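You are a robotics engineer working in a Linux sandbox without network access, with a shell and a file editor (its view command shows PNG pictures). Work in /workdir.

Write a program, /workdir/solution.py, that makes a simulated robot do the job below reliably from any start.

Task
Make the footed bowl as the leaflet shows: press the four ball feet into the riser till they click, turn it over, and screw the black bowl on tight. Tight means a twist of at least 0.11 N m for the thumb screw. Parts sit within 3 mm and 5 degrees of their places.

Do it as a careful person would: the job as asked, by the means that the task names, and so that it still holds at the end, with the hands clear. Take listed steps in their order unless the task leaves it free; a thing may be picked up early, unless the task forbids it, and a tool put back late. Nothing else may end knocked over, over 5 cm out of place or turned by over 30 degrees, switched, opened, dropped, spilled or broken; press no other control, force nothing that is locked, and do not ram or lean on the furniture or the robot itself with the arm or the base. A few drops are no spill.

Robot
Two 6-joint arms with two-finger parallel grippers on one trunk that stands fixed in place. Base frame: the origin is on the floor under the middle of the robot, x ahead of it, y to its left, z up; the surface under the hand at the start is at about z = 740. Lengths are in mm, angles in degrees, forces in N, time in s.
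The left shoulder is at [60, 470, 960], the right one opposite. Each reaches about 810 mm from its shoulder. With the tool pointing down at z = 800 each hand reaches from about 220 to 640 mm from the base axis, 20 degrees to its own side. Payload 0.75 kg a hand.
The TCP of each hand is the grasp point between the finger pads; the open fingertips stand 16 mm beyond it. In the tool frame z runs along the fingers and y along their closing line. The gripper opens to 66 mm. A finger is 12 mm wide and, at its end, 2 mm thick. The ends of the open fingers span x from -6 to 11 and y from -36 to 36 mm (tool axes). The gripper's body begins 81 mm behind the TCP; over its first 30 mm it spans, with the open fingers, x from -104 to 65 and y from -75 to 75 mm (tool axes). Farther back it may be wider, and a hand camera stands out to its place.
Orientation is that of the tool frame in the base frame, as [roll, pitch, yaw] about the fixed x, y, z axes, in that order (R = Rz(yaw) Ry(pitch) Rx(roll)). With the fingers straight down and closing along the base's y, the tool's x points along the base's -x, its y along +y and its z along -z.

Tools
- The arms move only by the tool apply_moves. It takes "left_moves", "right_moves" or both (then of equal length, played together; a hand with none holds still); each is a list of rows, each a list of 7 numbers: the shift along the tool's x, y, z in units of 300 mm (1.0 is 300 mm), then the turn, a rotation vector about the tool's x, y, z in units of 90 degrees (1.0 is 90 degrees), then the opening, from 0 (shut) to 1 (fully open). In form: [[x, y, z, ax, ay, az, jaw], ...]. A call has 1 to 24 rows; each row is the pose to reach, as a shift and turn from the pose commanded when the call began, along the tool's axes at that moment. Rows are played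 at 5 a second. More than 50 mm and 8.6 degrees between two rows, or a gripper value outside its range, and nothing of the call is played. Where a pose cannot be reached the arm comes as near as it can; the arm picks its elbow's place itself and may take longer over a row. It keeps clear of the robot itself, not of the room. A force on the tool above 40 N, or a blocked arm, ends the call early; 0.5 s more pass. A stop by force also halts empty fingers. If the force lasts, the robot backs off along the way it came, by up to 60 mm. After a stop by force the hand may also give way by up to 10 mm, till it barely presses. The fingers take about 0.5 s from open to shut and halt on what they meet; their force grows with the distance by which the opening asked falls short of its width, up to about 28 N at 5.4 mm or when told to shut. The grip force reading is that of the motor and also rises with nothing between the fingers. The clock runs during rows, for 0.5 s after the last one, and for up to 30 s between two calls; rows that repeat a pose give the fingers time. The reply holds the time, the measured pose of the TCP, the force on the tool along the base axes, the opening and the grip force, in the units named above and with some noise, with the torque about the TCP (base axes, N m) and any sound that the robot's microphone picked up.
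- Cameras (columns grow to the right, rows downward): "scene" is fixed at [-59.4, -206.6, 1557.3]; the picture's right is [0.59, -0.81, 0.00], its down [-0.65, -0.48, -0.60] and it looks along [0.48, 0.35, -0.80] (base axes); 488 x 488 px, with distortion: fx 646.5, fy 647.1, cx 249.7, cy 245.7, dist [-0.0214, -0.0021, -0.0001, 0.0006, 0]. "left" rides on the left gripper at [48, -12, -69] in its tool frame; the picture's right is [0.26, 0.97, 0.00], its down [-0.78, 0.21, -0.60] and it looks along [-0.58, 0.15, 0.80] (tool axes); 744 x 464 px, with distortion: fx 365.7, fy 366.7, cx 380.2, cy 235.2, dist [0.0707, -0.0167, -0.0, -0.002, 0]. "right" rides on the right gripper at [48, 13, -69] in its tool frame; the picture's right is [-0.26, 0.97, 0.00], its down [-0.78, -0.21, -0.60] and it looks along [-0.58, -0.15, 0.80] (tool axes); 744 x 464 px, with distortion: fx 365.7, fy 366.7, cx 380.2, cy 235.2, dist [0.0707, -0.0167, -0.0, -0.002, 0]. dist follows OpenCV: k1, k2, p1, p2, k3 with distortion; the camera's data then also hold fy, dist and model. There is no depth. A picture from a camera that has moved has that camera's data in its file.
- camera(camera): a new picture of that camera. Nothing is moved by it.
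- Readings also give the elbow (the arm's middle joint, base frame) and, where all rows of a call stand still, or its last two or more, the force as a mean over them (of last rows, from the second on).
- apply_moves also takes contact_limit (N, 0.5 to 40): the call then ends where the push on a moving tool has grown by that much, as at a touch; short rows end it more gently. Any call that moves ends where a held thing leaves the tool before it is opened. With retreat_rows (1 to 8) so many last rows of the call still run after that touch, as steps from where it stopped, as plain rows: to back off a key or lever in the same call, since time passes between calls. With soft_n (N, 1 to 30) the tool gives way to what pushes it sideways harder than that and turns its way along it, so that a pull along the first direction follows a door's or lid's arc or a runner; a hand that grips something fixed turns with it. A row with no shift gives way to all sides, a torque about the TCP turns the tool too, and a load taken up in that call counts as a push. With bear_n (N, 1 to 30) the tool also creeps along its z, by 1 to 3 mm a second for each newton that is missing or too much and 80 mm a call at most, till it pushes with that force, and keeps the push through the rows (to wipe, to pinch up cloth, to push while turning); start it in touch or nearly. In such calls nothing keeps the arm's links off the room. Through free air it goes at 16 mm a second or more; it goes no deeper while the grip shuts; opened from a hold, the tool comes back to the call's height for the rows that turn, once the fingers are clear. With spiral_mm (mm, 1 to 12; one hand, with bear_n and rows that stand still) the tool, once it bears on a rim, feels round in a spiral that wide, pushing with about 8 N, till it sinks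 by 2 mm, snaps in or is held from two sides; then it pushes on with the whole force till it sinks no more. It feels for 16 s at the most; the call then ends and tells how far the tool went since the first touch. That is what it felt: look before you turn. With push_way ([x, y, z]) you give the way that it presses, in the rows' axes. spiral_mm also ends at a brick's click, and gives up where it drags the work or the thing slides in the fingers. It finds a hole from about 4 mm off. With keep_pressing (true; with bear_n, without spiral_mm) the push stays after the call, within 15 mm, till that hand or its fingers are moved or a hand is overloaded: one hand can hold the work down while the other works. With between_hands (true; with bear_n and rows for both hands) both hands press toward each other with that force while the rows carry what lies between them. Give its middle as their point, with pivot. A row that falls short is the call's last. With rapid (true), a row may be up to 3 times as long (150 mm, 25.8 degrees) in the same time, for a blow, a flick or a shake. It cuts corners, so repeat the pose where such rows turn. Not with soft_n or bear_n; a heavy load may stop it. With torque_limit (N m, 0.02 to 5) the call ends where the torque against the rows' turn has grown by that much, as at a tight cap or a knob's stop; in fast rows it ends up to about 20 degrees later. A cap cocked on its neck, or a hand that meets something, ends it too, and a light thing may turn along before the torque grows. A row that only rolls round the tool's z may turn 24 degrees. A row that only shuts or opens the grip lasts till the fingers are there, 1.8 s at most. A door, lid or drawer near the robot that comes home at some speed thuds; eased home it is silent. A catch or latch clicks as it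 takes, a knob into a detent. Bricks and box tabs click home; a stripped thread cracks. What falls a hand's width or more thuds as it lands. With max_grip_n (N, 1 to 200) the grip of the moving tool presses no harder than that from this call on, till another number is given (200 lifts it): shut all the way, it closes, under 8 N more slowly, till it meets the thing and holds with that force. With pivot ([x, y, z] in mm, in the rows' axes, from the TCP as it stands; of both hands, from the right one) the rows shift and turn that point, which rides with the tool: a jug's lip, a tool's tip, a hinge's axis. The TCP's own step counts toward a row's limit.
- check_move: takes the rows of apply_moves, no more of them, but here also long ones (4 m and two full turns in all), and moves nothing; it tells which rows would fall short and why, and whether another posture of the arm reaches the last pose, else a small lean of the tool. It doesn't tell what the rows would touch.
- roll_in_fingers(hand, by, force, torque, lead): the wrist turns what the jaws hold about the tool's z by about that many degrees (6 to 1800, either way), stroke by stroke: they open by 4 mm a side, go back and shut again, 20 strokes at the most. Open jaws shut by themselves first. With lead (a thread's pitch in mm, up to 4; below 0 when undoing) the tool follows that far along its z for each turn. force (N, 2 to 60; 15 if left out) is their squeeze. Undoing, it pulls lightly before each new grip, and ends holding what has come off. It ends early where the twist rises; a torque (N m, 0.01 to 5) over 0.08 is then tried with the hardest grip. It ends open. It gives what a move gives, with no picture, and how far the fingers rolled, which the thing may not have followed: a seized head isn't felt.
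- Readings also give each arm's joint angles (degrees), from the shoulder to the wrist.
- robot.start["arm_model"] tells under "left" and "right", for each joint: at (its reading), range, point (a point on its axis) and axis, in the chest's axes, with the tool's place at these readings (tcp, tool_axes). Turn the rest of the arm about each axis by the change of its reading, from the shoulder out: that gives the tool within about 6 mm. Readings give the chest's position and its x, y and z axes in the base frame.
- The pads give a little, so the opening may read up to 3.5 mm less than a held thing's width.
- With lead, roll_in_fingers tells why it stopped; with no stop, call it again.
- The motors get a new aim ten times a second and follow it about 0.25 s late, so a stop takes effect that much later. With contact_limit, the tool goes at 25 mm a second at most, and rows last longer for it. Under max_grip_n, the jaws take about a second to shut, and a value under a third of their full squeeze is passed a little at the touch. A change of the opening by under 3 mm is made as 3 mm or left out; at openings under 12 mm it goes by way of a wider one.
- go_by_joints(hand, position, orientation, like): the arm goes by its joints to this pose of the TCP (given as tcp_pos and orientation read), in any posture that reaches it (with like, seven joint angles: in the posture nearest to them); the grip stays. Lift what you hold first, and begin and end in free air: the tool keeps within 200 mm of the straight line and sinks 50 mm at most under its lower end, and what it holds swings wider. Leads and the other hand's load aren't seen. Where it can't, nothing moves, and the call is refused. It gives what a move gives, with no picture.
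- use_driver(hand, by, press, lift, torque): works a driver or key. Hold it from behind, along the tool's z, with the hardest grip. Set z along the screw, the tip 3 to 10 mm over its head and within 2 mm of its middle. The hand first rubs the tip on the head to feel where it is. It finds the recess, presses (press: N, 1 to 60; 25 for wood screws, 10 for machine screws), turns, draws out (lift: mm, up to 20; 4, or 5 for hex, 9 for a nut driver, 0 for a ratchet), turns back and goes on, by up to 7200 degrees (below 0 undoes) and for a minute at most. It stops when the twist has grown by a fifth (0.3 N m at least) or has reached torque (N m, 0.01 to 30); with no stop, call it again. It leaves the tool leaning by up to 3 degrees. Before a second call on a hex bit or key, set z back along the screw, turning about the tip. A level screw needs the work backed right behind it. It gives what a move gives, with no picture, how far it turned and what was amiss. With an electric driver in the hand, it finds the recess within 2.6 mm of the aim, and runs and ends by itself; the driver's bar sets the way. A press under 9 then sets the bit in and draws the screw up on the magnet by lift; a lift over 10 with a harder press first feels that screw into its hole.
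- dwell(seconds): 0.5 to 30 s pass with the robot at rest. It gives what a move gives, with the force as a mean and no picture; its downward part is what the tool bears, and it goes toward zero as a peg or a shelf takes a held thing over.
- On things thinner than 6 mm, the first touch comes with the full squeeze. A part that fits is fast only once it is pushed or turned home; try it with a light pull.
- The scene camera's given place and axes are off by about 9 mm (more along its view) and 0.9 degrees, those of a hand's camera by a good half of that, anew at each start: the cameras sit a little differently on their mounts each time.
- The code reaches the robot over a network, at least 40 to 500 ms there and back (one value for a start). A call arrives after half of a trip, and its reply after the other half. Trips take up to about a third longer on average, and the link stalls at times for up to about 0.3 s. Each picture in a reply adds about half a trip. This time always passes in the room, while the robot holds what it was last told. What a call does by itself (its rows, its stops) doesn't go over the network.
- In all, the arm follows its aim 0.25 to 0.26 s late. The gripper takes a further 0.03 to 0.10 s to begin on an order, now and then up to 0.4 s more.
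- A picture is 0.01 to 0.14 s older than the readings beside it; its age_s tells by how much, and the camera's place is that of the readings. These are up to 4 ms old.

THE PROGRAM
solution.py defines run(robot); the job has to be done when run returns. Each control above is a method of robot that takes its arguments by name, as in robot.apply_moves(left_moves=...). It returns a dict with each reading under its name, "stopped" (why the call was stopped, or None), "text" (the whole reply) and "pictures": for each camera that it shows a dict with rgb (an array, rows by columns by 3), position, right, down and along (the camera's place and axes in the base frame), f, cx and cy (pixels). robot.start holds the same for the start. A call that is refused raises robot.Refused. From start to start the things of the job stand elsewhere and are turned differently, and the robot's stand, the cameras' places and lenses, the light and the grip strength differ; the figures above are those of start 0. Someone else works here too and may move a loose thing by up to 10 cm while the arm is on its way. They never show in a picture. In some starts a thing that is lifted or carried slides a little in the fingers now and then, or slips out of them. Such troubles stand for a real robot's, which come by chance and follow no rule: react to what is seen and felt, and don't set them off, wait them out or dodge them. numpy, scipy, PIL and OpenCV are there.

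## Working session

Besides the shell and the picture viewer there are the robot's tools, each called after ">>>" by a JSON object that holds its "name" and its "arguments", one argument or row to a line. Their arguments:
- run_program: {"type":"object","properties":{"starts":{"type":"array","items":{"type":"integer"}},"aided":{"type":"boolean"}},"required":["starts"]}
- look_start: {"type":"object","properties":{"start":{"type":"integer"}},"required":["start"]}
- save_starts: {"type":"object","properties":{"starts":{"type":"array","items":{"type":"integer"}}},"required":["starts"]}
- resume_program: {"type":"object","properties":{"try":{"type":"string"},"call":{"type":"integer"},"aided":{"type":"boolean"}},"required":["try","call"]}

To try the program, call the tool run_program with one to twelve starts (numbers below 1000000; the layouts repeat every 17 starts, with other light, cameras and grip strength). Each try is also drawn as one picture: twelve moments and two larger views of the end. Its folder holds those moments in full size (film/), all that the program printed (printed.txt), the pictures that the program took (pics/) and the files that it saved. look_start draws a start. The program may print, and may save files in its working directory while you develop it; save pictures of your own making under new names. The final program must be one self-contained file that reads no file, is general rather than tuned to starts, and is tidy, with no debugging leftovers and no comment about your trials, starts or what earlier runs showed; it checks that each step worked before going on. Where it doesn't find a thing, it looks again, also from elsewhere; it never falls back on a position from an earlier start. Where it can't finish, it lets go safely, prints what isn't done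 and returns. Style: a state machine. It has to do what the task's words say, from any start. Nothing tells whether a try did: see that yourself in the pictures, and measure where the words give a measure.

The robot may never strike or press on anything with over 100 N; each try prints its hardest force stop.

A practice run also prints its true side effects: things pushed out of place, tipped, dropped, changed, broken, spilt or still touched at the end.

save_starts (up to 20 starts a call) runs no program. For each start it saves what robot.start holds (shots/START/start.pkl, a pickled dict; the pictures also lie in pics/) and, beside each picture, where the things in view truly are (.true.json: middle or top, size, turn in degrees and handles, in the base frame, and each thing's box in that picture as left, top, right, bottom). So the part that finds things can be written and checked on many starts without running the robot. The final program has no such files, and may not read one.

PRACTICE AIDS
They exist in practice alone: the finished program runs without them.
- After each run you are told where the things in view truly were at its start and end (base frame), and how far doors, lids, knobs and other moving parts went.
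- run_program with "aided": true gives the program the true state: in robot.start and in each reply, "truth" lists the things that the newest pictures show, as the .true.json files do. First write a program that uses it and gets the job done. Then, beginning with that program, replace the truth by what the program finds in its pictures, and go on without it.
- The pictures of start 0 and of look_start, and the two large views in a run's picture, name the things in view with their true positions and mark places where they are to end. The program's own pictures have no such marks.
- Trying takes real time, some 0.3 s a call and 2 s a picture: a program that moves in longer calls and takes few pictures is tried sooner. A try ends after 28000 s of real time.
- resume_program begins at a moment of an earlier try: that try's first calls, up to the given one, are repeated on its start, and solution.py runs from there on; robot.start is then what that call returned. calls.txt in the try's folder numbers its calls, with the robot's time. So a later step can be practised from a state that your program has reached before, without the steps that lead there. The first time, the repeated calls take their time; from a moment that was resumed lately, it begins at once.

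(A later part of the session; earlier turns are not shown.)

```bash
cd /workdir; sed -n 1,300p parts/60_job.py
```

```text
# ------------------------------------------------------------------- the job

BALL_GRIP = np.array([4.0, 0.0, 9.0])           # where a ball sits between the fingers
SIGHT_GAP = np.array([13.0, 0.0, 16.0])         # the camera sees best past this point between the fingertips
LEVEL_GRIPS = [(tool_axes(heading, lean, roll), lean) for heading in range(0, 360, 15)
               for lean in (0, 12, 24, 36, 45) for roll in (0, 180) if lean or not roll]
FIRST_LOOKS = [(380, 130, 1000, 0, -10), (300, 100, 990, -10, -12), (400, 200, 960, -80, 10),
               (450, 150, 990, 0, 0), (400, 150, 960, 70, 0), (330, 60, 940, -45, 15)]

# The held ball's way while the riser is tipped over its rim, and the open fingers' way out from under it:
# distance ahead of the riser's new place, height over the mat, lean of the hand.
TIP_ONTO_RIM = [(105, 112, 30), (105, 94, 30)]
TIP_OVER = [(70, 92, 42), (40, 88, 52)]
TIP_DOWN = [(5, 76, 60), (-28, 50, 65)]
SLIP_OUT = [(-62, 30, 60), (-82, 36, 56), (-100, 80, 45)]
RISER_PARTS = ["riser"] + [("fitted", k) for k in range(4)]


class State(Enum):
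    SURVEY = auto()
    CHECK_RISER = auto()
    TAKE_FOOT = auto()
    LAY_FOOT = auto()
    FIT_FOOT = auto()
    TURN_OVER = auto()
    RECOVER = auto()
    DONE = auto()


@dataclass
class Hold:
    """What a hand holds: its middle and its pointing way in the tool's frame, and balls that bound it."""
    arm: Arm
    name: str
    centre: np.ndarray
    way: np.ndarray
    load: np.ndarray


class Job:
    """The state machine: each state is the method of its name, and returns the next state."""

    def __init__(self, robot):
        readings = dict(robot.start)
        self.robot, self.room = robot, Room()
        self.left, self.right = Arm(robot, "left", readings), Arm(robot, "right", readings)
        self.parked = set()
        self.held = None
        self.surveys = 0
        self.feet, self.mishaps = [], []
        self.riser, self.heading, self.filled = None, 0.0, np.zeros(4, bool)
        self.turned = False

    # ---- moving and looking

    def travel(self, arm, goal, pace=40.0, **hand):
        """Bring an arm to a posture through free air, with the other arm out of the way."""
        self.park(self.right if arm is self.left else self.left)
        self.parked.discard(arm.side)
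        self.move(arm, goal, pace, **hand)

    def move(self, arm, goal, pace, **hand):
        if self.held and self.held.arm is arm:
            hand["load"] = self.held.load
        path = free_path(self.room, arm, arm.q, goal, **hand)
        if path is None:
            raise Setback("no free way for the %s arm" % arm.side)
        arm.follow(path, pace)

    def park(self, arm):
        if arm.side not in self.parked:
            self.move(arm, self.lookout(arm, 380, 470, 1040, 0, 0), 40.0)
            self.parked.add(arm.side)

    @staticmethod
    def lookout(arm, x, y, z, heading, lean):
        """The posture for a pose given as the left arm's, mirrored for the right one, or None."""
        s = -HANDED[arm.side]
        options = postures(arm.side, np.array([x, s * y, z], float), tool_axes(s * heading, lean))
        return min((q for q in options if strain(q) < 2), key=lambda q: abs(q[3]), default=None)

    def look_at(self, arm, point, distance, unlike=None):
        """A picture of a place from that far off; if an earlier one is given, from another side."""
        sight = unit(SIGHT_GAP - arm.cal.mount)
        choices = [(axes, angle_between(axes @ sight, -UP) / 40 + lean / 60) for axes, lean in LEVEL_GRIPS if lean < 40]
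        if unlike:
            choices = [(axes, cost + max(35 - angle_between(axes @ sight, point - unlike.pos), 0) / 5)
                       for axes, cost in choices]
        reach = best_reach(self.room, arm, point, arm.cal.mount + distance * sight, choices,
                           margin=20, opening=FULL_OPEN)
        if reach is None:
            raise Setback("no place to look from")
        arm.opening = FULL_OPEN
        self.travel(arm, reach.standoff, opening=FULL_OPEN)
        view = arm.look()
        self.room.take_in([view])
        self.notice_bowl(view)
        return view

    def notice_bowl(self, view):
        """Keep track of the bowl, in case it has been moved."""
        if "bowl" in self.room.things:
            old = self.room.things["bowl"][0]
            places = level_grid(old, 120, 8.0)
            rim, score = find_bowl([view], places[self.room.to_leaflet(places) > 40])
            if score > 0.45 and span(rim, old) > 20:
                print("bowl moved", old, rim, score)  #dev
                self.note_bowl(rim)

    def note_bowl(self, rim):
        tilted = self.room.inside_mat(rim) < 25
        self.room.things["bowl"] = (rim, BOWL_R + 5, rim[2] + (20 if tilted else 2))

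    def note_riser(self, top):
        self.riser = top
        self.room.clear_round(top, RISER_R + 6)
        self.room.things["riser"] = (top, RISER_R, top[2])
        for k, socket in enumerate(socket_places(top, self.heading)):
            self.room.things.pop(("fitted", k), None)
            if self.filled[k] and not self.turned:
                self.room.things["fitted", k] = (socket, BALL_R, socket[2] + SEATED + BALL_R)

    def note_feet(self, feet):
        self.feet = feet
        for k in range(12):
            self.room.things.pop(("foot", k), None)
        for k, centre in enumerate(feet[:12]):
            self.room.things["foot", k] = (centre, BALL_R + 1, centre[2] + BALL_R)

    # ---- finding everything

    def survey(self):
        """Look over the whole table with both hands and place everything on it."""
        room, views = self.room, []
        wanted = np.full(room.SHAPE, 2.0)
        for arm in (self.left, self.right):
            own = self.sweep(arm, wanted)
            if not arm.cal.settled:
                self.settle(arm, own)
            views += own
        room.shown, room.bare = room.cells_in(views)
        room.find_mat()
        places = room.cells[::2, ::2].reshape(-1, 3)
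        places = places[room.within_work(places)]
        top, score = find_riser(views, places[room.inside_mat(places) > 20] + RISER_H * UP)
        print("riser", top, score)  #dev
        if score < 0.4:
            raise Setback("the riser was not seen")
        rim, score = find_bowl(views, places[::2] + BOWL_H * UP)
        print("bowl", rim, score)  #dev
        if score > 0.4:
            self.note_bowl(rim)
        self.note_riser(top)
        gold = [p for p in gold_things(views, room) if span(p, top) > RISER_R + 5]
        print("gold", *gold)  #dev
        self.note_feet([p for p in gold if p[2] < SCREW_TOP - HEAD_H])
        for head in [p for p in gold if p[2] > SCREW_TOP - HEAD_H][:1]:
            room.things["screw"] = (at_height(head, SCREW_TOP), HEAD_R + 2, SCREW_TOP)
        self.surveys += 1
        return State.CHECK_RISER

    def sweep(self, arm, wanted):
        """Pictures from above, each chosen to show the most of what is still wanted on the arm's side."""
        arm.opening, views = FULL_OPEN, []
        for pose in [] if arm.cal.settled else FIRST_LOOKS:
            self.travel(arm, self.lookout(arm, *pose))
            views.append(arm.look())
        if not views:
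            self.travel(arm, self.lookout(arm, *FIRST_LOOKS[self.surveys % len(FIRST_LOOKS)]))
            views.append(arm.look())
        cells, wanted = self.room.cells[::8, ::8], wanted[::8, ::8]
        work = self.room.within_work(cells - [60, 0, 0] * np.array(not self.left.cal.settled))
        work &= (span(cells, SHOULDER[arm.side]) < 640) & (cells[..., 0] > 220) & (np.abs(cells[..., 1]) < 440)
        clear = cv2.distanceTransform(np.pad(~views[0].fingers, 1).astype(np.uint8), cv2.DIST_L2, 3)[1:-1, 1:-1]

        def covered(q):
            view = copy.copy(views[0])
            view.pos, view.axes = arm.cal.camera(q)
            return (sample(clear, view.project(cells)) > 20) & (length(cells - view.pos) < 1.5 * (view.pos[2] - MAT_Z))

        for view in views:
            wanted -= covered(view.q)
        slip = 27 * (self.surveys % 3)
        options = [self.lookout(arm, x + slip, y + slip, 990, heading, lean) for x in (270, 350, 430)
                   for y in range(20, 480, 90) for heading in range(-90, 91, 45) for lean in (-15, 0, 15)]
        options = [(q, covered(q)) for q in options if q is not None and self.room.gap(arm, q) > 40]
        for _ in range(8):
            need = np.maximum(wanted, 0) ** 2 * work
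            q, seen = max(options, key=lambda o: np.sum(need * o[1]) / (1 + np.abs(o[0] - arm.q).max() / 500)
                          * min(length(arm.cal.camera(o[0])[0] - view.pos) / 60 for view in views).clip(0, 1))
            if np.sum(need * seen) < 25:
                break
            self.travel(arm, q)
            views.append(arm.look())
            wanted -= seen
        print(arm.side, len(views), "views", sum(v.on_grid for v in views), "on grid", arm.cal.finger_fits, "unseen", np.sum((wanted > 1) * work), np.sum((wanted > 0) * work))  #dev
        return views

    def settle(self, arm, views):
        """Fix an arm's frame to the mat's grid, the right arm's to the same square as the left's."""
        for view in views:
            arm.place(view)
        if sum(view.on_grid for view in views) < 3:
            raise Setback("the mat's grid was not made out")
        arm.cal.settled = True
        for view in views:
            view.pos, view.axes = arm.cal.camera(view.q)
        if arm is self.right:
            arm.cal.x[arm.cal.ORIGIN] -= self.room.offset_of(views)
        for view in views:
            arm.place(view)
        self.room.take_in(views)
        self.room.find_mat()

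    # ---- the feet

    def check_riser(self):
        """Measure the riser and see which of its sockets are filled."""
        view = self.look_at(self.left, self.riser, 225)
        top = fit_riser(view, self.riser)
        if top is None:
            raise Setback("the riser is not where it was")
        bore = fit_hole(view, top, BORE_R)
        top = top if bore is None else bore
        heading = socket_heading(view, top)
        if heading is None:
            raise Setback("the riser's sockets were not made out")
        self.heading = heading
        self.filled = np.array([has_ball(view, socket + SEATED * UP) for socket in socket_places(top, heading)])
        self.note_riser(top)
        print("riser", top, heading, self.filled, bore is not None)  #dev
        return State.TURN_OVER if self.filled.all() else State.TAKE_FOOT

    def fitting_grasp(self, centre, way, skip=()):
        """The left hand's grasp of a lying foot from behind, with which it can be fitted at once, or None."""
        tilt = angle_between(way, -UP)
        choices = [(tool_axes(bearing(way), lean, 180), (tilt - lean - 45) / 8)
                   for lean in range(24, 41, 2) if 40 < tilt - lean < 57]
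        reach = best_reach(self.room, self.left, centre, BALL_GRIP, choices, back=55, opening=40, skip=skip)
        return reach if reach and reach.gap > 2 and reach.cost < 5 else None

    def carrying_grasp(self, centre, way, skip):
        """The arm and the best grasp by which to lay a foot anew."""
        choices = [(axes, lean / 40 + 3 * (way @ axes[:, 1]) ** 2 + max(angle_between(way, axes[:, 2]) - 125, 0) / 8)
                   for axes, lean in LEVEL_GRIPS if abs(way @ axes[:, 1]) < 0.65]
        options = [(arm, best_reach(self.room, arm, centre, BALL_GRIP, choices, back=55, opening=40, skip=skip))
                   for arm in (self.left, self.right)]
        options = [(arm, reach) for arm, reach in options if reach]
        if not options:
            raise Setback("a foot lies where no hand can take it")
        return min(options, key=lambda o: o[1].cost + 0.7 * (o[0] is self.right))

    def sight_foot(self, view, guess):
        """The middle of the lying foot that a picture shows near a place."""
        spots = [view.on_level(pixel, guess[2]) for pixel, _ in gold_spots(view)]
        spot = min(spots, key=lambda p: span(p, guess), default=None)
        centre = None if spot is None or span(spot, guess) > 18 else fit_ball(view, spot)
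        if centre is None:
            raise Setback("a foot is not where it was")
        floor = min((MAT_Z, TABLE_Z), key=lambda z: abs(z + BALL_R - centre[2]))
        if abs(self.room.inside_mat(centre)) > 15:
            floor = self.room.floor(centre)
        return view.on_level(view.project(centre), floor + BALL_R)

    def take_foot(self):
        """Pick up the next loose foot, to fit it if it lies well and else to lay it anew."""
        if not self.feet:
            raise Setback("no loose foot was seen")
        index = min(range(len(self.feet)), key=lambda k: span(self.feet[k], SHOULDER["left"])
                    + 500 * sum(span(self.feet[k], place) < 20 for place in self.mishaps))
        centre, name = self.feet[index], ("foot", index)
        self.mishaps.append(centre)
        arm = self.left if span(centre, SHOULDER["left"]) < max(span(centre, SHOULDER["right"]), 620) else self.right
        sights = []
        for _ in range(2):
            view = self.look_at(arm, centre, 165, unlike=sights[0][0] if sights else None)
            centre = self.sight_foot(view, centre)
            sights.append((view, centre))
        way, score = find_pin(sights, resting_ways())
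        self.room.things[name] = (centre, BALL_R + 1, centre[2] + BALL_R)
        self.room.clear_round(centre, BALL_R + 4)
        self.room.clear_round(centre + 17 * way, PIN_R + 5)
        reach = self.fitting_grasp(centre, way, [name]) if centre[2] > MAT_Z + BALL_R - 1 else None
        fitting = reach is not None
        arm, reach = (self.left, reach) if fitting else self.carrying_grasp(centre, way, [name])
        print("foot", centre, "tilt %.0f heading %.0f score %.1f" % (angle_between(way, -UP), bearing(way), score), arm.side, "fit" if fitting else "carry", "lean %.0f gap %.1f cost %.1f" % (angle_between(reach.axes[:, 2], -UP), reach.gap, reach.cost))  #dev
        self.grasp_foot(arm, reach, centre, way, name)
        self.mishaps.pop()
        self.note_feet(self.feet[:index] + self.feet[index + 1:])
        if fitting and self.measure_pin():
            return State.FIT_FOOT
        return State.LAY_FOOT

    def grasp_foot(self, arm, reach, centre, way, name):
        arm.opening = 40
        self.travel(arm, reach.standoff, opening=40)
        centre = self.sight_foot(arm.look(), centre)
        axes = reach.axes
        arm.glide(centre - axes @ (BALL_GRIP + [0, 0, 18]), axes, 12)
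```

```bash
cd /workdir; sed -n 300,580p parts/60_job.py
```

```text
        arm.glide(centre - axes @ (BALL_GRIP + [0, 0, 18]), axes, 12)
        centre = self.sight_foot(arm.look(), centre)
        self.close_in(arm, axes, BALL_GRIP, centre)
        arm.grip(0, 3)
        if not 20 < arm.width < 25.5:
            raise Setback("the fingers missed the foot")
        view = arm.look()
        tcp, axes = view.tool
        seen = fit_ball(view, centre)
        ball = BALL_GRIP if seen is None else (view.on_level(view.project(seen), centre[2]) - tcp) @ axes
        print("   held at", ball, arm.width, seen is not None)  #dev
        self.held = Hold(arm, "foot", ball, way @ axes, np.array([[*ball, BALL_R], [*(ball + 18 * way @ axes), PIN_R]]))
        arm.shift(50 * UP)

    def close_in(self, arm, axes, point, target):
        """Bring a point of the tool exactly to a place near by."""
        arm.glide(target - axes @ point, axes, 8)
        goal = arm.goal
        for _ in range(2):
            miss = target - arm.where(point)
            if length(miss) < 1.2:
                break
            tcp, now = arm.pose()
            goal = goal + 0.8 * (arm.line_to((tcp + miss, now))[-1] - arm.q)
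            arm.step(goal)

    def measure_pin(self):
        """See how the held foot's pin points; true if it can be fitted so."""
        held = self.held
        view = held.arm.look()
        tcp, axes = view.tool
        seen = fit_ball(view, tcp + axes @ held.centre)
        if seen is None:
            return False
        ways = np.array([axes @ rot_x(side) @ rot_y(lean) @ UP for lean in range(15, 75, 3) for side in range(-21, 22, 3)])
        way, score = find_pin([(view, seen)], ways)
        held.centre = (view.pos + unit(seen - view.pos) * length(tcp + axes @ held.centre - view.pos) - tcp) @ axes
        held.way = way @ axes
        held.load[1, :3] = held.centre + 18 * held.way
        print("   in hand", held.centre, (seen - tcp) @ axes, "alpha %.1f side %.1f score %.1f" % (angle_between(held.way, UP), np.degrees(np.arcsin(held.way[1])), score))  #dev
        return score > 0.5 and angle_between(held.way, UP) < 61 and abs(held.way[1]) < 0.2

    def lay_foot(self):
        """Lay the held foot on a free part of the mat, its pin pointing away from the left shoulder."""
        room, held = self.room, self.held
        arm, here = held.arm, held.arm.where(held.centre)
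        spots = room.cells[::12, ::12].reshape(-1, 3) + BALL_R * UP
        spots = spots[(room.inside_mat(spots) > 30) & (room.to_things(spots - 20 * UP) > 42) & room.within_work(spots)]
        costs = (span(spots, here) / 300 + np.maximum(span(spots, SHOULDER["left"]) - 560, 0) / 40
                 + np.maximum(span(spots, SHOULDER[arm.side]) - 560, 0) / 50)
        best = None
        for cost, spot in sorted(zip(costs, spots), key=lambda o: o[0])[:25]:
            if best and cost > best[0] - 1:
                break
            ways = [rot_z(bearing(spot - SHOULDER["left"]) + swerve) @ rot_y(100) @ UP for swerve in range(-75, 76, 15)]
            good = [self.fitting_grasp(spot, way) is not None for way in ways]
            ways = [way for k, way in enumerate(ways[1:-1]) if all(good[k:k + 3])]
            choices = [(axes, lean / 60 + min((angle_between(axes @ held.way, way) for way in ways), default=90) / 12)
                       for axes, lean in LEVEL_GRIPS if angle_between(axes @ held.way, -UP) > 70]
            reach = best_reach(room, arm, spot, held.centre, choices, rise=45, opening=36)
            if reach and (not best or cost + reach.cost < best[0]):
                best = cost + reach.cost, spot, reach
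        if best is None:
            raise Setback("no free place for a foot")
        _, spot, reach = best
        print("   lay at", spot, "cost %.1f lean %.0f tilt %.0f heading %.0f" % (best[0], angle_between(reach.axes[:, 2], -UP), angle_between(reach.axes @ held.way, -UP), bearing(reach.axes @ held.way)))  #dev
        self.travel(arm, reach.standoff, 25.0)
        self.notice_bowl(arm.look())
        self.close_in(arm, reach.axes, held.centre, spot + 0.5 * UP)
        self.let_go(36)
        self.note_feet(self.feet + [spot])
        return State.TAKE_FOOT

    def let_go(self, opening, back=45.0):
        """Open the holding hand and draw it back along its fingers."""
        arm, self.held = self.held.arm, None
        arm.grip(opening, 3)
        arm.shift(-back * arm.pose()[1][:, 2])

    def fit_foot(self):
        """Set the held foot's pin into an empty socket and press it till it clicks."""
        room, held = self.room, self.held
        arm, tip = held.arm, held.centre + PIN_END * held.way
        choices = [(rot_z(heading) @ swing(held.way, -UP), 0) for heading in range(0, 360, 10)]
        options = []
        for k, socket in enumerate(socket_places(self.riser, self.heading)):
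            reach = None if self.filled[k] else best_reach(room, arm, socket + SEATED * UP, held.centre, choices,
                                                           rise=25, back=35, opening=32, skip=["riser"])
            if reach:
                options.append((reach.cost - span(socket, SHOULDER[arm.side]) / 20, socket, reach))
        if not options:
            raise Setback("no socket can be reached with this foot")
        _, socket, reach = min(options, key=lambda o: o[0])
        self.travel(arm, reach.standoff, 25.0)
        for height in (14, 9):
            seen = fit_hole(arm.look(), socket, SOCKET_R)
            print("   socket", socket, seen, "gap %.1f cost %.1f" % (reach.gap, reach.cost))  #dev
            if seen is None and height == 14:
                raise Setback("the socket is not where it was")
            socket = socket if seen is None else seen
            arm.glide(socket + height * UP - reach.axes @ tip, reach.axes, 6)
        arm.clicked = False
        goal = self.feel_in(arm, reach.axes, tip, socket, 4.0)
        for push in range(6, 37, 3):
            arm.step(goal, push, held.centre)
            if arm.clicked:
                break
        print("   pushed", push, arm.clicked, arm.where(tip) - socket)  #dev
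        arm.step(goal)
        self.let_go(34)
        if not arm.clicked:
            raise Setback("a foot did not click")
        return State.CHECK_RISER

    def feel_in(self, arm, axes, tip, mouth, depth):
        """Lower a tip into a hole, feeling round for it if need be; gives the posture to press on from."""
        trim = np.zeros(6)

        def aim(target, push):
            goal = arm.line_to((target - axes @ tip, axes))[-1] + trim
            arm.step(goal, push, tip)
            return 0.8 * arm.wrist_shift(arm.q, tip, target - arm.where(tip))

        for height in (6, 4, 2.5, 2, 0.5, -1):
            trim += aim(mouth + height * UP, 0)
        for k in range(26):
            if arm.where(tip)[2] < mouth[2] - depth:
                break
            trim += aim(mouth + 0.72 * np.sqrt(k) * level(175 * np.sqrt(k)) - 2 * UP, 2)
        else:
            raise Setback("the hole was not found")
        print("   in after", k, arm.where(tip) - mouth)  #dev
        for _ in range(4):
            height = arm.where(tip)[2]
            aim(at_height(mouth, height - 2), 3)
            if height - arm.where(tip)[2] < 0.5:
                break
        return arm.line_to((at_height(mouth, arm.where(tip)[2] - 1) - axes @ tip, axes))[-1] + trim

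    # ---- turning the riser over

    @staticmethod
    def ball_poses(place, heading, keys):
        """Tool poses that hold a ball at (distance ahead, height, lean) keys."""
        return [(at_height(place, MAT_Z + height) + ahead * level(heading) - tool_axes(heading, lean) @ BALL_GRIP,
                 tool_axes(heading, lean)) for ahead, height, lean in keys]

    def landings(self):
        """Free places for the turned riser with their costs, the best first: both hands are to work there."""
        room = self.room
        spots = level_grid(at_height(self.riser, MAT_Z + 5), 180, 20.0)
        space = room.to_things(spots - 60 * UP, RISER_PARTS)
        costs = (span(spots, self.riser) / 150 + np.maximum(span(spots, SHOULDER["left"]) - 490, 0) / 25
                 + np.maximum(95 - space, 0) / 15 + np.maximum(115 - room.to_leaflet(spots), 0) / 15)
        if "screw" in room.things and span(room.things["screw"][0], SHOULDER["left"]) > 640:
            costs += np.maximum(span(spots, SHOULDER["right"]) - 630, 0) / 20
        free = (space > RISER_R + 12) & (room.inside_mat(spots) > RISER_R + 20)
        return sorted(zip(costs[free], spots[free]), key=lambda o: o[0])

    def tipping_ways(self, arm, place):
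        """The (cost, heading, first posture) of the ways in which an arm can tip the riser onto a place."""
        room, ways = self.room, []
        for heading in range(-180, 180, 15):
            track = place + np.outer([45, 90], level(heading))
            if (room.to_things(track - 15 * UP, RISER_PARTS) < [RISER_R + 5, 35]).any() or room.inside_mat(track[1]) < 25:
                continue
            poses = self.ball_poses(place, heading, TIP_ONTO_RIM + TIP_OVER + TIP_DOWN + SLIP_OUT)
            lowest = [q for q in arm.cal.postures(*poses[-3]) if room.gap(arm, q, 34, RISER_PARTS) > 2]
            for first in arm.cal.postures(*poses[0]) if lowest else []:
                path = line_path(arm, first, *poses)
                gap = min(room.gap(arm, q, 34, RISER_PARTS) for q in path) if path else 0
                if gap > 2:
                    ways.append((max(strain(q) for q in path) + 2 * max(1 - gap / 8, 0), heading, first))
        return sorted(ways, key=lambda way: way[0])

    def lifting_way(self, arm, place, heading, first):
        """The best ball to lift the riser by: cost, ball, its grasp, and the poses on to where the tipping begins."""
        best = None
        for k, socket in enumerate(socket_places(self.riser, self.heading)):
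            outward, ball = self.heading + 90 * k, socket + SEATED * UP
            swerve = (heading - outward + 180) % 360 - 180
            for lean in (-25, -12, 0, 12):
                reach = best_reach(self.room, arm, ball, BALL_GRIP, [(tool_axes(outward, lean), (lean + 25) / 50)],
                                   back=45, opening=36, skip=["riser", ("fitted", k)])
                if reach is None:
                    continue
                start, end = ball - 25 * level(outward), place + TIP_ONTO_RIM[0][0] * level(heading)
                poses = self.ball_poses(start, outward, [(12, 80, lean), (0, 122, max(lean, 0))])
                for share in np.linspace(0.2, 1, 5):
                    poses += self.ball_poses(start + share * (end - start), outward + share * swerve,
                                             [(0, 122, share * TIP_ONTO_RIM[0][2])])
                path = line_path(arm, reach.standoff, (ball - reach.axes @ BALL_GRIP, reach.axes), *poses)
                if path and np.abs(path[-1] - first).max() < 20:
                    cost = reach.cost + max(strain(q) for q in path) + abs(swerve) / 90
                    if not best or cost < best[0]:
                        best = cost, ball, reach, poses
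        return best

    def turn_over(self):
        """Lift the riser by a ball, stand it on its rim, and tip it over onto its feet."""
        arm, best = self.left, None
        for cost, place in self.landings()[:40]:
            if best and cost > best[0] - 1.5:
                break
            for extra, heading, first in self.tipping_ways(arm, place)[:3]:
                lift = self.lifting_way(arm, place, heading, first)
                if lift and (not best or cost + extra + lift[0] < best[0]):
                    best = cost + extra + lift[0], place, heading, *lift[1:]
        if best is None:
            raise Setback("no room to turn the riser over")
        _, place, heading, ball, reach, poses = best
        print("   tip onto", place, heading, "cost %.1f" % best[0], "ball", ball, "lean %.0f" % angle_between(reach.axes[:, 2], -UP))  #dev
        arm.opening = 36
        self.travel(arm, reach.standoff, opening=36)
        view = arm.look()
        seen = fit_ball(view, ball)
        if seen is None:
            raise Setback("the riser is not where it was")
        ball = view.on_level(view.project(seen), ball[2])
        arm.glide(ball - reach.axes @ (BALL_GRIP + [0, 0, 15]), reach.axes, 10)
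        self.close_in(arm, reach.axes, BALL_GRIP, ball)
        arm.grip(0, 3)
        if not 20 < arm.width < 25.5:
            raise Setback("the fingers missed the riser's ball")
        self.held = Hold(arm, "riser", BALL_GRIP, UP, np.array([[*BALL_GRIP, BALL_R]]))
        self.probe(arm, "gripped")  #dev
        arm.follow(arm.line_to(*poses), 10)
        self.probe(arm, "hanging")  #dev
        arm.follow(arm.line_to(*self.ball_poses(place, heading, TIP_ONTO_RIM)), 6)
        self.probe(arm, "on rim")  #dev
        arm.follow(arm.line_to(*self.ball_poses(place, heading, TIP_OVER)), 6, push=3.0)
        self.probe(arm, "over")  #dev
        arm.follow(arm.line_to(*self.ball_poses(place, heading, TIP_DOWN)), 6)
        self.probe(arm, "down")  #dev
        self.held = None
        arm.grip(34, 3)
        self.probe(arm, "open")  #dev
        arm.follow(arm.line_to(*self.ball_poses(place, heading, SLIP_OUT)), 6)
        self.probe(arm, "out")  #dev
        self.turned = True
        self.note_riser(at_height(place, STANDING_TOP))
        view = self.look_at(arm, self.riser, 225)
        return State.DONE

    # ---- setbacks

    def recover(self):
        """Get the hands clear, put down what they hold, and look afresh."""
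        for arm in (self.left, self.right):
            if arm.astray:
                arm.aimed = arm.q - arm.sag(arm.q)
            holding = self.held is not None and self.held.arm is arm
            if holding and arm.width < 15:
                self.held, holding = None, False
            if arm.pose()[0][2] < MAT_Z + 70:
                if not holding:
                    arm.grip(max(arm.opening, min(arm.width + 10, FULL_OPEN)), 3)
                arm.shift(50 * (UP if holding else unit(UP - arm.pose()[1][:, 2])))
            if arm.astray:
                arm.resync()
        if self.held:
            self.lay_foot()
        return State.SURVEY

    def run(self):
        state, setbacks = State.SURVEY, 0
        while state is not State.DONE and setbacks < 6:
            self.entering(state)  #dev
            try:
                state = getattr(self, state.name.lower())()
            except (Setback, self.robot.Refused) as trouble:
                print("Setback in %s: %s" % (state.name, trouble))
                state, setbacks = State.RECOVER, setbacks + 1


def run(robot):
    Job(robot).run()
```

```bash
cd /workdir; cat parts/30_things.py parts/32_riser.py parts/34_bowl.py
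```

```text
# ---------------------------------------------------------------------- feet

def goldness(rgb):
    """About 0.5 on a ball, 0.15 or less on the mat and on wood."""
    green, blue = rgb[..., 1], rgb[..., 2]
    return (green - blue) / (green + blue + 12)


def tint(rgb):
    """How far a colour is from the pale one of a pin: near 0 on it, 0.4 on the mat or a ball."""
    red, green = rgb[..., 0], rgb[..., 1]
    return np.abs(goldness(rgb)) + 2 * np.maximum(green - red, 0) / (green + red + 12) + 0.4 * np.exp(-red / 45)


def gold_spots(view):
    """The middle pixels and radii of the round golden patches in a picture."""
    gold = ndimage.binary_fill_holes((goldness(view.soft) > 0.3) & (view.soft[..., 1] > 30) & ~view.fingers)
    depth = cv2.distanceTransform(gold.astype(np.uint8), cv2.DIST_L2, 5)
    spots = []
    while depth.max() > 5 and len(spots) < 30:
        row, col = np.unravel_index(depth.argmax(), depth.shape)
        spots.append((np.array([col, row], float), float(depth[row, col])))
        cv2.circle(depth, (int(col), int(row)), int(1.7 * spots[-1][1]), 0, -1)
    return spots


def ball_outline(view, centre, count=48):
    ray = centre - view.pos
    sine = BALL_R / length(ray)
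    return view.project(centre + BALL_R * (np.sqrt(1 - sine ** 2) * ring(ray, count) - sine * unit(ray)))


def fit_ball(view, guess, slack=5.0):
    """A ball's middle from its outline, within about `slack` mm of a guess, or None."""
    gold = goldness(view.soft)
    outline, scale = ball_outline(view, guess), view.pixels_per_mm(guess)
    normals = unit(outline - outline.mean(0))
    steps = np.arange(-slack * scale, slack * scale + 1, max(scale / 2, 1))
    shifts = np.stack(np.meshgrid(steps, steps), -1).reshape(-1, 1, 2)
    rim = max(1.5 * scale, 2) * normals
    drop = np.clip(sample(gold, outline + shifts - rim) - sample(gold, outline + shifts + rim), -0.2, 0.25)
    pixel = view.project(guess) + shifts[drop.mean(1).argmax(), 0]
    centre = view.pos + view.rays(pixel) * length(guess - view.pos)
    for image, reach in ((gold, 2.5 * scale + 2), (gold, scale + 2), (view.light[..., 2], 2.5)):
        outline = ball_outline(view, centre)
        edges, size = seek_edges(-image if image is gold else image, outline, normals, reach)
        usable = view.shows(edges + 2 * normals) & (size > (0.015 if image is gold else 0.7))
        usable &= sample(gold, edges - rim) > sample(gold, edges + rim) + 0.08
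        if usable.sum() < 16:
            return None
        fit = least_squares(lambda c: np.sum((ball_outline(view, c) - edges) * normals, 1)[usable],
                            centre, loss="cauchy", f_scale=0.5)
        centre = fit.x
    agree = normals[usable][np.abs(fit.fun) < 1.0]
    return centre if len(agree) >= 16 and length(agree.mean(0)) < 0.65 else None


def has_ball(view, centre):
    return bool(np.median(goldness(sample(view.soft, view.project(centre + 8 * ring(centre - view.pos, 16))))) > 0.3)


def pin_scores(view, centre, ways, edge):
    """How well the picture shows a pale pin along each way, judged `edge` pixels off its outline."""
    ray = unit(centre + 17 * ways - view.pos)
    side = unit(np.cross(ways, ray))
    tilt = np.cross(side, ways)
    tilt *= -np.sign(np.sum(ways * ray, 1) * np.sum(tilt * ray, 1))[:, None]
    points, normals = [], []
    for s in (-1, 1):
        for reach in (13.5, 15.5, 17.5, 19.5):
            points.append(reach * ways + s * PIN_R * side)
            normals.append(s * side)
    for a in np.radians([45, 75, 105, 135]):
        points.append((PIN_END - 0.3) * ways + (PIN_R - 0.4) * (np.cos(a) * side + np.sin(a) * tilt))
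        normal = unit(np.cross(np.cos(a) * tilt - np.sin(a) * side, ray))
        normals.append(normal * np.sign(np.sum(normal * ways, 1))[:, None])
    points, normals = centre + np.stack(points, 1), np.stack(normals, 1)
    step = normals * edge / view.pixels_per_mm(centre)
    inner, outer = view.project(points - step), view.project(points + step)
    pin, around = sample(view.soft, inner), sample(view.soft, outer)
    contrast = np.log1p(np.maximum(tint(around) - tint(pin), 0) / 0.02)
    contrast *= np.clip((0.3 - tint(pin)) / 0.15, 0, 1)
    sight = unit(points - view.pos)
    hidden = ((length(np.cross(sight, centre - view.pos)) < BALL_R + 0.3) & (np.sum((points - centre) * sight, -1) > 0)
              | ~view.shows(inner))
    parts = np.where(hidden, 0.15, contrast).reshape(len(ways), 3, 4).mean(2)
    return np.sqrt(parts).mean(1) ** 2


def find_pin(sights, ways):
    """The way in which a pin points, from (view, ball's middle) pairs and ways to start from, and its score."""
    for edge, spread in ((None, 7.0), (1.8, 2.5), (1.3, 0.8), (1.3, 0.0)):
        scores = np.mean([np.sqrt(pin_scores(view, centre, ways, edge or max(view.pixels_per_mm(centre), 2)))
                          for view, centre in sights], 0) ** 2
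        best = ways[scores.argmax()]
        steps = np.radians(spread) * np.linspace(-1.5, 1.5, 11)[:, None]
        u, v = across(best)
        ways = unit(best + (steps * u)[:, None] + steps * v).reshape(-1, 3)
    return best, scores.max()


def resting_ways():
    """The ways in which the pin of a foot on a level surface can point."""
    return np.array([np.sin(np.radians(tilt)) * level(heading) - np.cos(np.radians(tilt)) * UP
                     for tilt in (66, 81, 92, 110, 125, 140, 155, 168, 179) for heading in np.arange(0, 360, 6.0)])


def gold_things(views, room, known=()):
    """The middles of the golden things besides the known ones; their heights tell feet from the screw."""
    golds = [goldness(view.soft) for view in views]

    def votes(point):
        cast = []
        for view, gold in zip(views, golds):
            spokes = ring(point - view.pos, 12)
            inner, outer = view.project(point + 8 * spokes), view.project(point + 19 * spokes)
            if view.shows(inner).all() and length(point - view.pos) < 480 and not room.hides(view.pos, point):
                cast.append((view.pos, np.clip(sample(gold, inner) - sample(gold, outer), -0.1, 0.25).mean() - 0.1))
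        return cast

    def support(guess):
        point, cast = guess
        return sum(vote for eye, vote in cast
                   if all(length(np.cross(unit(point - eye), other - eye)) > 18 for other in found))

    found, guesses = list(known), []
    for view in views:
        for pixel, radius in gold_spots(view):
            for z in (room.floor(view.on_level(pixel, MAT_Z + BALL_R)) + BALL_R, SCREW_TOP - HEAD_H / 2):
                point = view.on_level(pixel, z)
                if 7 < radius / view.pixels_per_mm(point) < 19 and room.within_work(point):
                    guesses.append((point, votes(point)))
    while guesses and support(best := max(guesses, key=support)) > 0.06:
        found.append(best[0])
    return found[len(known):]


# --------------------------------------------------------------------- riser

def redness(rgb):
    red, green = rgb[..., 0], rgb[..., 1]
    return (red - green) / (red + green + 20)


def level_grid(middle, reach, step):
    """Points of a level square grid round a point."""
    steps = np.arange(-reach, reach + step / 2, step)
    return middle + np.stack(np.meshgrid(steps, steps, [0.0]), -1).reshape(-1, 3)


def drum_outline(view, top, radius, height, count=48):
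    """The outline of an upright cylinder with the middle of its top face at `top`, and its outward normals."""
    spokes = ring(UP, count)
    points = top[..., None, :] + radius * spokes
    wall = np.sum((view.pos - points) * spokes, -1) > 0
    return points - height * wall[..., None] * UP, spokes


def find_drum(views, places, likeness, radius, height, margin):
    """The one of these places for the top of an upright cylinder that suits the pictures best, and its score."""
    total, seen = np.zeros((len(places), 36)), np.zeros((len(places), 36))
    for view in views:
        image = likeness(view.soft)
        points, spokes = drum_outline(view, places, radius, height, 36)
        inner, outer = view.project(points - margin * spokes), view.project(points + margin * spokes)
        shown = view.shows(inner) & view.shows(outer) & (length(points - view.pos) < 450)
        total += (sample(image, inner) - sample(image, outer)) * shown
        seen += shown
    scores = (total / np.maximum(seen, 1)).mean(1)
    return places[scores.argmax()], scores.max()


def find_riser(views, places):
    return find_drum(views, places, lambda rgb: np.clip(redness(rgb), -0.06, 0.06) / 0.12, RISER_R, RISER_H, 5)


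def hole_edges(view, middle, radius, reach, count=16):
    """Where a dark hole's rim shows on the level face through `middle`, and which of these points are sound."""
    spokes = ring(UP, count)
    rim = view.project(middle + radius * spokes)
    normals = unit(view.project(middle + (radius + 0.1) * spokes) - rim)
    grey = np.sqrt(view.light[..., 0])
    edges, size = seek_edges(grey, rim, normals, reach * view.pixels_per_mm(middle) + 1)
    face = sample(grey, view.project(middle + (radius + 2.5) * spokes))
    return view.on_level(edges, middle[2]), view.shows(edges, 4) & (size > 0.03 * face)


def fit_hole(view, guess, radius):
    """The middle of a dark hole in a level face, within 3 mm of a guess, or None."""
    middle = guess
    for reach in (2.5, 1.2):
        edges, sound = hole_edges(view, middle, radius, reach, 24)
        if sound.sum() < 13:
            return None
        fit = least_squares(lambda c: np.r_[length(edges[sound, :2] - c[:2]) - c[2], c[2] - radius],
                            [*middle[:2], radius], loss="cauchy", f_scale=0.2)
        middle = at_height(fit.x, guess[2])
    return middle if np.sum(np.abs(fit.fun) < 0.5) >= 12 and abs(fit.x[2] - radius) < 0.9 else None


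def socket_places(top, heading):
    return top[..., None, :] + SOCKET_RING * level(heading + np.arange(4) * 90.0)


def fit_riser(view, guess, slack=12.0):
    """The middle of the riser's top face from its outline, or None."""
    top, score = find_riser([view], level_grid(guess, slack, 3.0))
    if score < 0.25:
        return None
    for reach in (5.0, 2.0):
        points, spokes = drum_outline(view, top, RISER_R, RISER_H, 72)
        points[:, 2] += np.where(points[:, 2] < top[2], RISER_CHAMFER, -RISER_CHAMFER)
        outline = view.project(points)
        way = unit(view.project(points + np.cross(UP, spokes)) - outline)
        normals = np.c_[-way[:, 1], way[:, 0]]
        normals *= np.sign(np.sum(normals * (view.project(points + spokes) - outline), 1))[:, None]
        edges, size = seek_edges(view.light[..., 1] - view.light[..., 0], outline, normals,
                                 reach * view.pixels_per_mm(top) + 1)
        usable = view.shows(edges, 4) & (size > 1.0)
        if usable.sum() < 24:
            return None
        fit = least_squares(lambda s: np.sum((view.project(points + [*s, 0]) - edges) * normals, 1)[usable],
                            np.zeros(2), loss="cauchy", f_scale=0.7)
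        top = top + [*fit.x, 0]
    return top if np.sum(np.abs(fit.fun) < 1.5) >= 24 else None


def socket_heading(view, top):
    """The heading from the riser's middle to a socket, from the holes and the balls on its face, or None."""
    headings = np.arange(0, 90, 0.5)
    middles = socket_places(top, headings[:, None])[:, :, None]

    def contrast(image, centres, spokes, radii):
        inner, outer = (view.project(centres + radius * spokes) for radius in radii)
        return ((sample(image, inner) - sample(image, outer)) * view.shows(outer)).mean(2)

    holes = -contrast(np.log(view.soft[..., 0] + 10), middles, ring(UP, 12), (3.0, 6.5))
    balls = 3 * contrast(goldness(view.soft), middles + SEATED * UP, ring(top - view.pos, 12), (10.5, 14.0))
    scores = ndimage.gaussian_filter1d(np.clip(np.maximum(holes, balls), 0, 1.2).sum(1), 2, mode="wrap")
    return headings[scores.argmax()] if scores.max() > 1.0 else None


# ---------------------------------------------------------------------- bowl

def colourfulness(rgb):
    top = rgb.max(-1)
    return (top - rgb.min(-1)) / (top + 30)


def blackness(rgb):
    return np.clip((0.18 - colourfulness(rgb)) / 0.08, 0, 1) * (rgb.max(-1) < 190)


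def find_bowl(views, places):
    return find_drum(views, places, blackness, BOWL_R, 0.0, 10)
```

```bash
cd /workdir; cat dev/tail.py dev/build.py dev/ed.py dev/show.py dev/steps.py dev/harness.py; ls runs; ls runs/016_start0 | head -30
```

```text
import sys; sys.path.insert(0,'/workdir/dev')
from harness import Logged, snap, unsnap
import traceback, time, builtins
np.set_printoptions(precision=1,suppress=True,linewidth=200)
RESUME=None; STOP=None; _trace=open('trace.txt','w'); _brief=[]
def print(*a):
    builtins.print(*a,file=_trace,flush=True); s=' '.join(map(str,a))
    if s.startswith(('Setback','Not done','Traceback','Done','!')): _brief.append(s[-700:] if s.startswith('Trace') else s[:130])
_look=Arm.look
def look(arm):
    v=_look(arm); w=copy.copy(v); w.rgb=v.rgb.astype(np.uint8); del w.soft, w.light
    f=sys._getframe(1); tag=f.f_code.co_name+'<'+f.f_back.f_code.co_name
    arm.robot.note('view',dict(tag=tag,side=arm.side,v=w.__dict__,truth=arm.robot.truth,width=arm.width,n=arm.robot.n,frame=arm.cal.frame(arm.cal.x),fits=(arm.cal.grid_fits,arm.cal.finger_fits))); return v
Arm.look=look
class Halt(Exception): pass
def entering(job,state):
    n=job.robot.n; print('--',state.name,'#%d'%n,'t%.0f'%job.robot.t); snap('%03d_%s.state'%(n,state.name),job,globals())
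    if state.name==STOP: raise Halt
def probe(job,arm,tag,names=('round riser',),point=None):
    if job.robot.start.get('truth') is None: return
    arm.look(); p,R=arm.pose()
    print('   .',tag,'#%d'%job.robot.n,p+R@(BALL_GRIP if point is None else point),'F',arm.reading('wrist_force'),'w',arm.width,[(t['centre'],t['tilt'],t['yaw']) for t in job.robot.truth if t['name'] in names])
Job.entering=entering; Job.probe=probe
def run(robot):
    robot=Logged(robot)
    if RESUME:
        job=unsnap('/workdir/runs/'+RESUME+'.state',globals(),robot); robot.n=int(RESUME.split('/')[1].split('_')[0])
        fresh=Job.__new__(Job)
        first=State[RESUME.split('/')[1].split('_',1)[1]]
        def once(): del job.survey; return first
        job.survey=once; Job.entering=lambda j,s: None if 'survey' in j.__dict__ else entering(j,s)
    else: job=Job(robot)
    try: EXPERIMENT(job) if 'EXPERIMENT' in globals() else job.run()
    except Halt: pass
    except Exception: print(traceback.format_exc())
    builtins.print('\n'.join(_brief[-6:]))
import glob,sys,re
src=''.join(open(f).read() for f in sorted(glob.glob('/workdir/parts/*.py'))).rstrip()+'\n'
open('/workdir/dev/core.py','w').write(src)
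if len(sys.argv)>1:
    if sys.argv[1]=='final':
        src=''.join(l for l in src.splitlines(True) if not l.rstrip().endswith('#dev'))
    else:
        src+='\n\n'+open('/workdir/dev/tail.py').read()+'\n'+'\n'.join(sys.argv[2:])+'\n'
    open('/workdir/solution.py','w').write(src)
P='/workdir/parts/'
def sub(f,a,b):
    s=open(P+f).read(); assert s.count(a)==1,(f,a[:60],s.count(a)); open(P+f,'w').write(s.replace(a,b))
def func(f,name,new):
    """replace a function or method by name (new='' deletes)"""
    import re
    L=open(P+f).read().split('\n'); idx=[i for i,l in enumerate(L) if re.match(r'\s*def %s\('%name,l)]; assert len(idx)==1,(f,name,idx)
    i=idx[0]; ind=len(L[i])-len(L[i].lstrip()); j=i+1
    while j<len(L) and (not L[j].strip() or len(L[j])-len(L[j].lstrip())>ind): j+=1
    while not L[j-1].strip(): j-=1
    if not new:
        while j<len(L) and not L[j].strip(): j+=1
    L[i:j]=new.strip('\n').split('\n') if new else []
    open(P+f,'w').write('\n'.join(L))
import sys; sys.path.insert(0,'/workdir/dev')
from harness import *
import cv2, numpy as np
# usage: show.py cols scale run:tagpart:slice ...
cols,sc=int(sys.argv[1]),float(sys.argv[2]); ims=[]
for a in sys.argv[3:]:
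    run,tag,*sl=a.split(':'); vs=views(run,lambda k:tag in k["tag"])
    if sl: vs=vs[slice(*[int(x) if x else None for x in sl])] if len(sl)>1 else [vs[int(x)] for x in sl[0].split(',')]
    for v in vs:
        im=np.ascontiguousarray(v.rgb.astype(np.uint8)); cv2.putText(im,'%s #%d %s'%(run[4:],v.info['n'],v.tag),(5,455),0,.7,(255,0,255),2); ims.append(im)
sheet('/workdir/tmp/a.png',ims,cols,sc)
import sys; sys.path.insert(0,'/workdir/dev')
from harness import *
import core, glob
from core import *
np.set_printoptions(precision=1,suppress=True,linewidth=170)
run,state,a,b=sys.argv[1],sys.argv[2],int(sys.argv[3]),int(sys.argv[4]); ref=np.array(eval(sys.argv[5]),float)
job=unsnap('/workdir/runs/%s/%s.state'%(run,state),core.__dict__,None); h=job.held; arm=h.arm if h else job.left; n=0
tip=np.array(eval(sys.argv[6]),float) if len(sys.argv)>6 else h.centre+PIN_END*h.way
for name,k,r in load(run):
    if name=='note:view' and a-3<=n<=b:
        v=k['v']; p,R=v['tool']; p0,R0=arm.cal.tool(v['q']); corr=p+R@tip-p0-R0@tip; print('  look',v['on_grid'],'corr',corr,[(t['name'][:5],t['centre'],t['tilt']) for t in k['truth'] or [] if t['name'] in('round riser',)]); ref2=ref-corr
    if name=='start' or name.startswith('note'): continue
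    n+=1
    if 'left_tcp_pos' in r: arm.readings.update(r)
    if a<=n<=b and name!='camera': print(n,arm.where(tip)-ref2,'F',arm.reading('wrist_force'),'q',arm.q,arm.width,r['stopped'] or '',[l for l in r['text'].split('\n') if l.startswith('heard')] or '')
import pickle, time
class Logged:
    """wraps the robot, logs every call"""
    def __init__(s,robot):
        s._r=robot; s.start=robot.start; s.Refused=robot.Refused; s.f=open('log.pkl','wb'); s.n=0; s.truth=robot.start.get('truth'); s.t=0
        pickle.dump(('start',{},robot.start),s.f)
    def note(s,kind,obj): pickle.dump(('note:'+kind,obj,None),s.f); s.f.flush()
    def __getattr__(s,name):
        f=getattr(s._r,name)
        def g(**k):
            s.n+=1
            try: r=f(**k)
            except s.Refused as e:
                pickle.dump((name,k,{'refused':str(e)}),s.f); print('REFUSED',name,e); raise
            if r.get('truth'): s.truth=r['truth']
            s.t=r.get('time',s.t)
            pickle.dump((name,k,{a:b for a,b in r.items() if a!='pictures'}),s.f); s.f.flush(); return r
        return g
    def thing(s,n): return [t for t in s.truth if t['name']==n]
def load(run):
    with open(f'/workdir/runs/{run}/log.pkl','rb') as f:
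        while True:
            try: yield pickle.load(f)
            except (EOFError,pickle.UnpicklingError): return
def views(run,keep=lambda k:True):
    import numpy as np, cv2, core, functools
    class V(core.View):
        rgb=functools.cached_property(lambda v:v.raw.astype(np.float32))
        soft=functools.cached_property(lambda v:cv2.GaussianBlur(v.rgb,(0,0),1.0))
        light=functools.cached_property(lambda v:cv2.GaussianBlur(255*(v.rgb/255)**2.2,(0,0),1.0))
    out=[]
    for name,k,r in load(run):
        if name=='note:view' and keep(k):
            v=V.__new__(V); d=k.pop('v'); v.raw=d.pop('rgb'); v.__dict__.update(d)
            v.tag=k['tag']; v.side=k['side']; v.truth=k['truth']; v.info=k; out.append(v)
    return out
def sheet(path,ims,cols,sc=1.0):
    import numpy as np, cv2
    ims=[cv2.resize(np.clip(i if i.ndim==3 else np.dstack([i]*3),0,255).astype(np.uint8),None,fx=sc,fy=sc,interpolation=cv2.INTER_AREA if sc<1 else cv2.INTER_CUBIC) for i in ims]
    h=max(i.shape[0] for i in ims);w=max(i.shape[1] for i in ims)
    ims=[np.pad(i,((0,h-i.shape[0]+1),(0,w-i.shape[1]+1),(0,0))) for i in ims]
    while len(ims)%cols: ims.append(np.zeros_like(ims[0]))
    cv2.imwrite(path,np.vstack([np.hstack(ims[i:i+cols]) for i in range(0,len(ims),cols)])[...,::-1])
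def snap(path,obj,G):
    class P(pickle.Pickler):
        def persistent_id(s,o):
            if isinstance(o,Logged): return ('robot',)
            if isinstance(o,type) and G.get(o.__name__) is o and o.__module__ in('<run_path>','core'): return ('class',o.__name__)
    with open(path,'wb') as f: P(f).dump(obj)
def unsnap(path,G,robot):
    class U(pickle.Unpickler):
        def persistent_load(s,p): return robot if p[0]=='robot' else G[p[1]]
    with open(path,'rb') as f: return U(f).load()
def joint_log(run,side='left',aimed=None):
    """per apply_moves: n, q, command, torque, reply"""
    import numpy as np, core
    from core import Arm, linkage, joints_at, jacobian, turn
    L=list(load(run)); st=L[0][2]
    class R: start=st
    rd=dict(st); a=Arm(R,side,rd); c=a.aimed if aimed is None else aimed; n=0; out=[]
    for name,k,r in L[1:]:
        if name.startswith('note'): continue
        n+=1
        if name!='apply_moves' or side+'_moves' not in k or 'refused' in r: continue
        p,Rm=linkage(side,c)[:2]
        for row in k[side+'_moves']:
            c=joints_at(side,p+Rm@np.array(row[:3])*300,Rm@turn(np.array(row[3:6])*90),c)
        rd.update(r); q=a.q; J=jacobian(side,q)
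        F=np.array(r.get(side+'_mean force',r[side+'_wrist_force'])); M=np.array(r[side+'_moment'])
        tau=np.degrees(J[:3].T@np.array(r[side+'_wrist_force']))/1000+J[3:].T@M
        out.append(dict(n=n,q=q,c=c,tau=tau,sag=a.sag(q),F=F,r=r,k=k))
    return out
def scatter(X,Y,W=None,title='',size=300,line=False):
    import numpy as np, cv2
    X=np.array(X,float);Y=np.array(Y,float); im=np.full((size,size,3),255,np.uint8)
    f=lambda v,A:(v-A.min())/max(np.ptp(A),1e-9)*(size-50)+35
    for A,h in ((X,0),(Y,1)):
        st=10**np.floor(np.log10(max(np.ptp(A),1e-9))); st*=0.2 if np.ptp(A)/st<1.6 else 0.5 if np.ptp(A)/st<4 else 1
        for t in np.arange(np.ceil(A.min()/st),np.floor(A.max()/st)+1)*st:
            p=int(f(t,A))
            if h: cv2.line(im,(30,size-p),(size,size-p),(220,)*3); cv2.putText(im,'%g'%round(t,4),(0,size-p),0,.35,(0,0,0))
            else: cv2.line(im,(p,0),(p,size-25),(220,)*3); cv2.putText(im,'%g'%round(t,4),(p-8,size-10),0,.35,(0,0,0))
    P=[(int(f(x,X)),size-int(f(y,Y))) for x,y in zip(X,Y)]
    for i,p in enumerate(P):
        w=0 if W is None else W[i]; cv2.circle(im,p,2 if line else 3,(int(255*max(w,0)),int(160*(1-abs(w))),int(255*max(-w,0))),-1)
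        if line and i: cv2.line(im,P[i-1],p,(120,)*3)
    cv2.putText(im,title,(40,12),0,.45,(0,0,0)); return im
009_start10
009_start13
009_start2
009_start4
009_start7
009_start8
014_start0
016_start0
016_start2
016_start7
000_SURVEY.state
037_CHECK_RISER.state
040_TAKE_FOOT.state
056_LAY_FOOT.state
062_TAKE_FOOT.state
079_FIT_FOOT.state
106_CHECK_RISER.state
108_TAKE_FOOT.state
123_LAY_FOOT.state
129_TAKE_FOOT.state
146_FIT_FOOT.state
179_CHECK_RISER.state
182_TAKE_FOOT.state
198_FIT_FOOT.state
226_CHECK_RISER.state
229_TAKE_FOOT.state
244_LAY_FOOT.state
251_TAKE_FOOT.state
267_FIT_FOOT.state
286_CHECK_RISER.state
289_TURN_OVER.state
calls.txt
film
film.png
log.pkl
pics
printed.txt
solution.py
trace.txt
```

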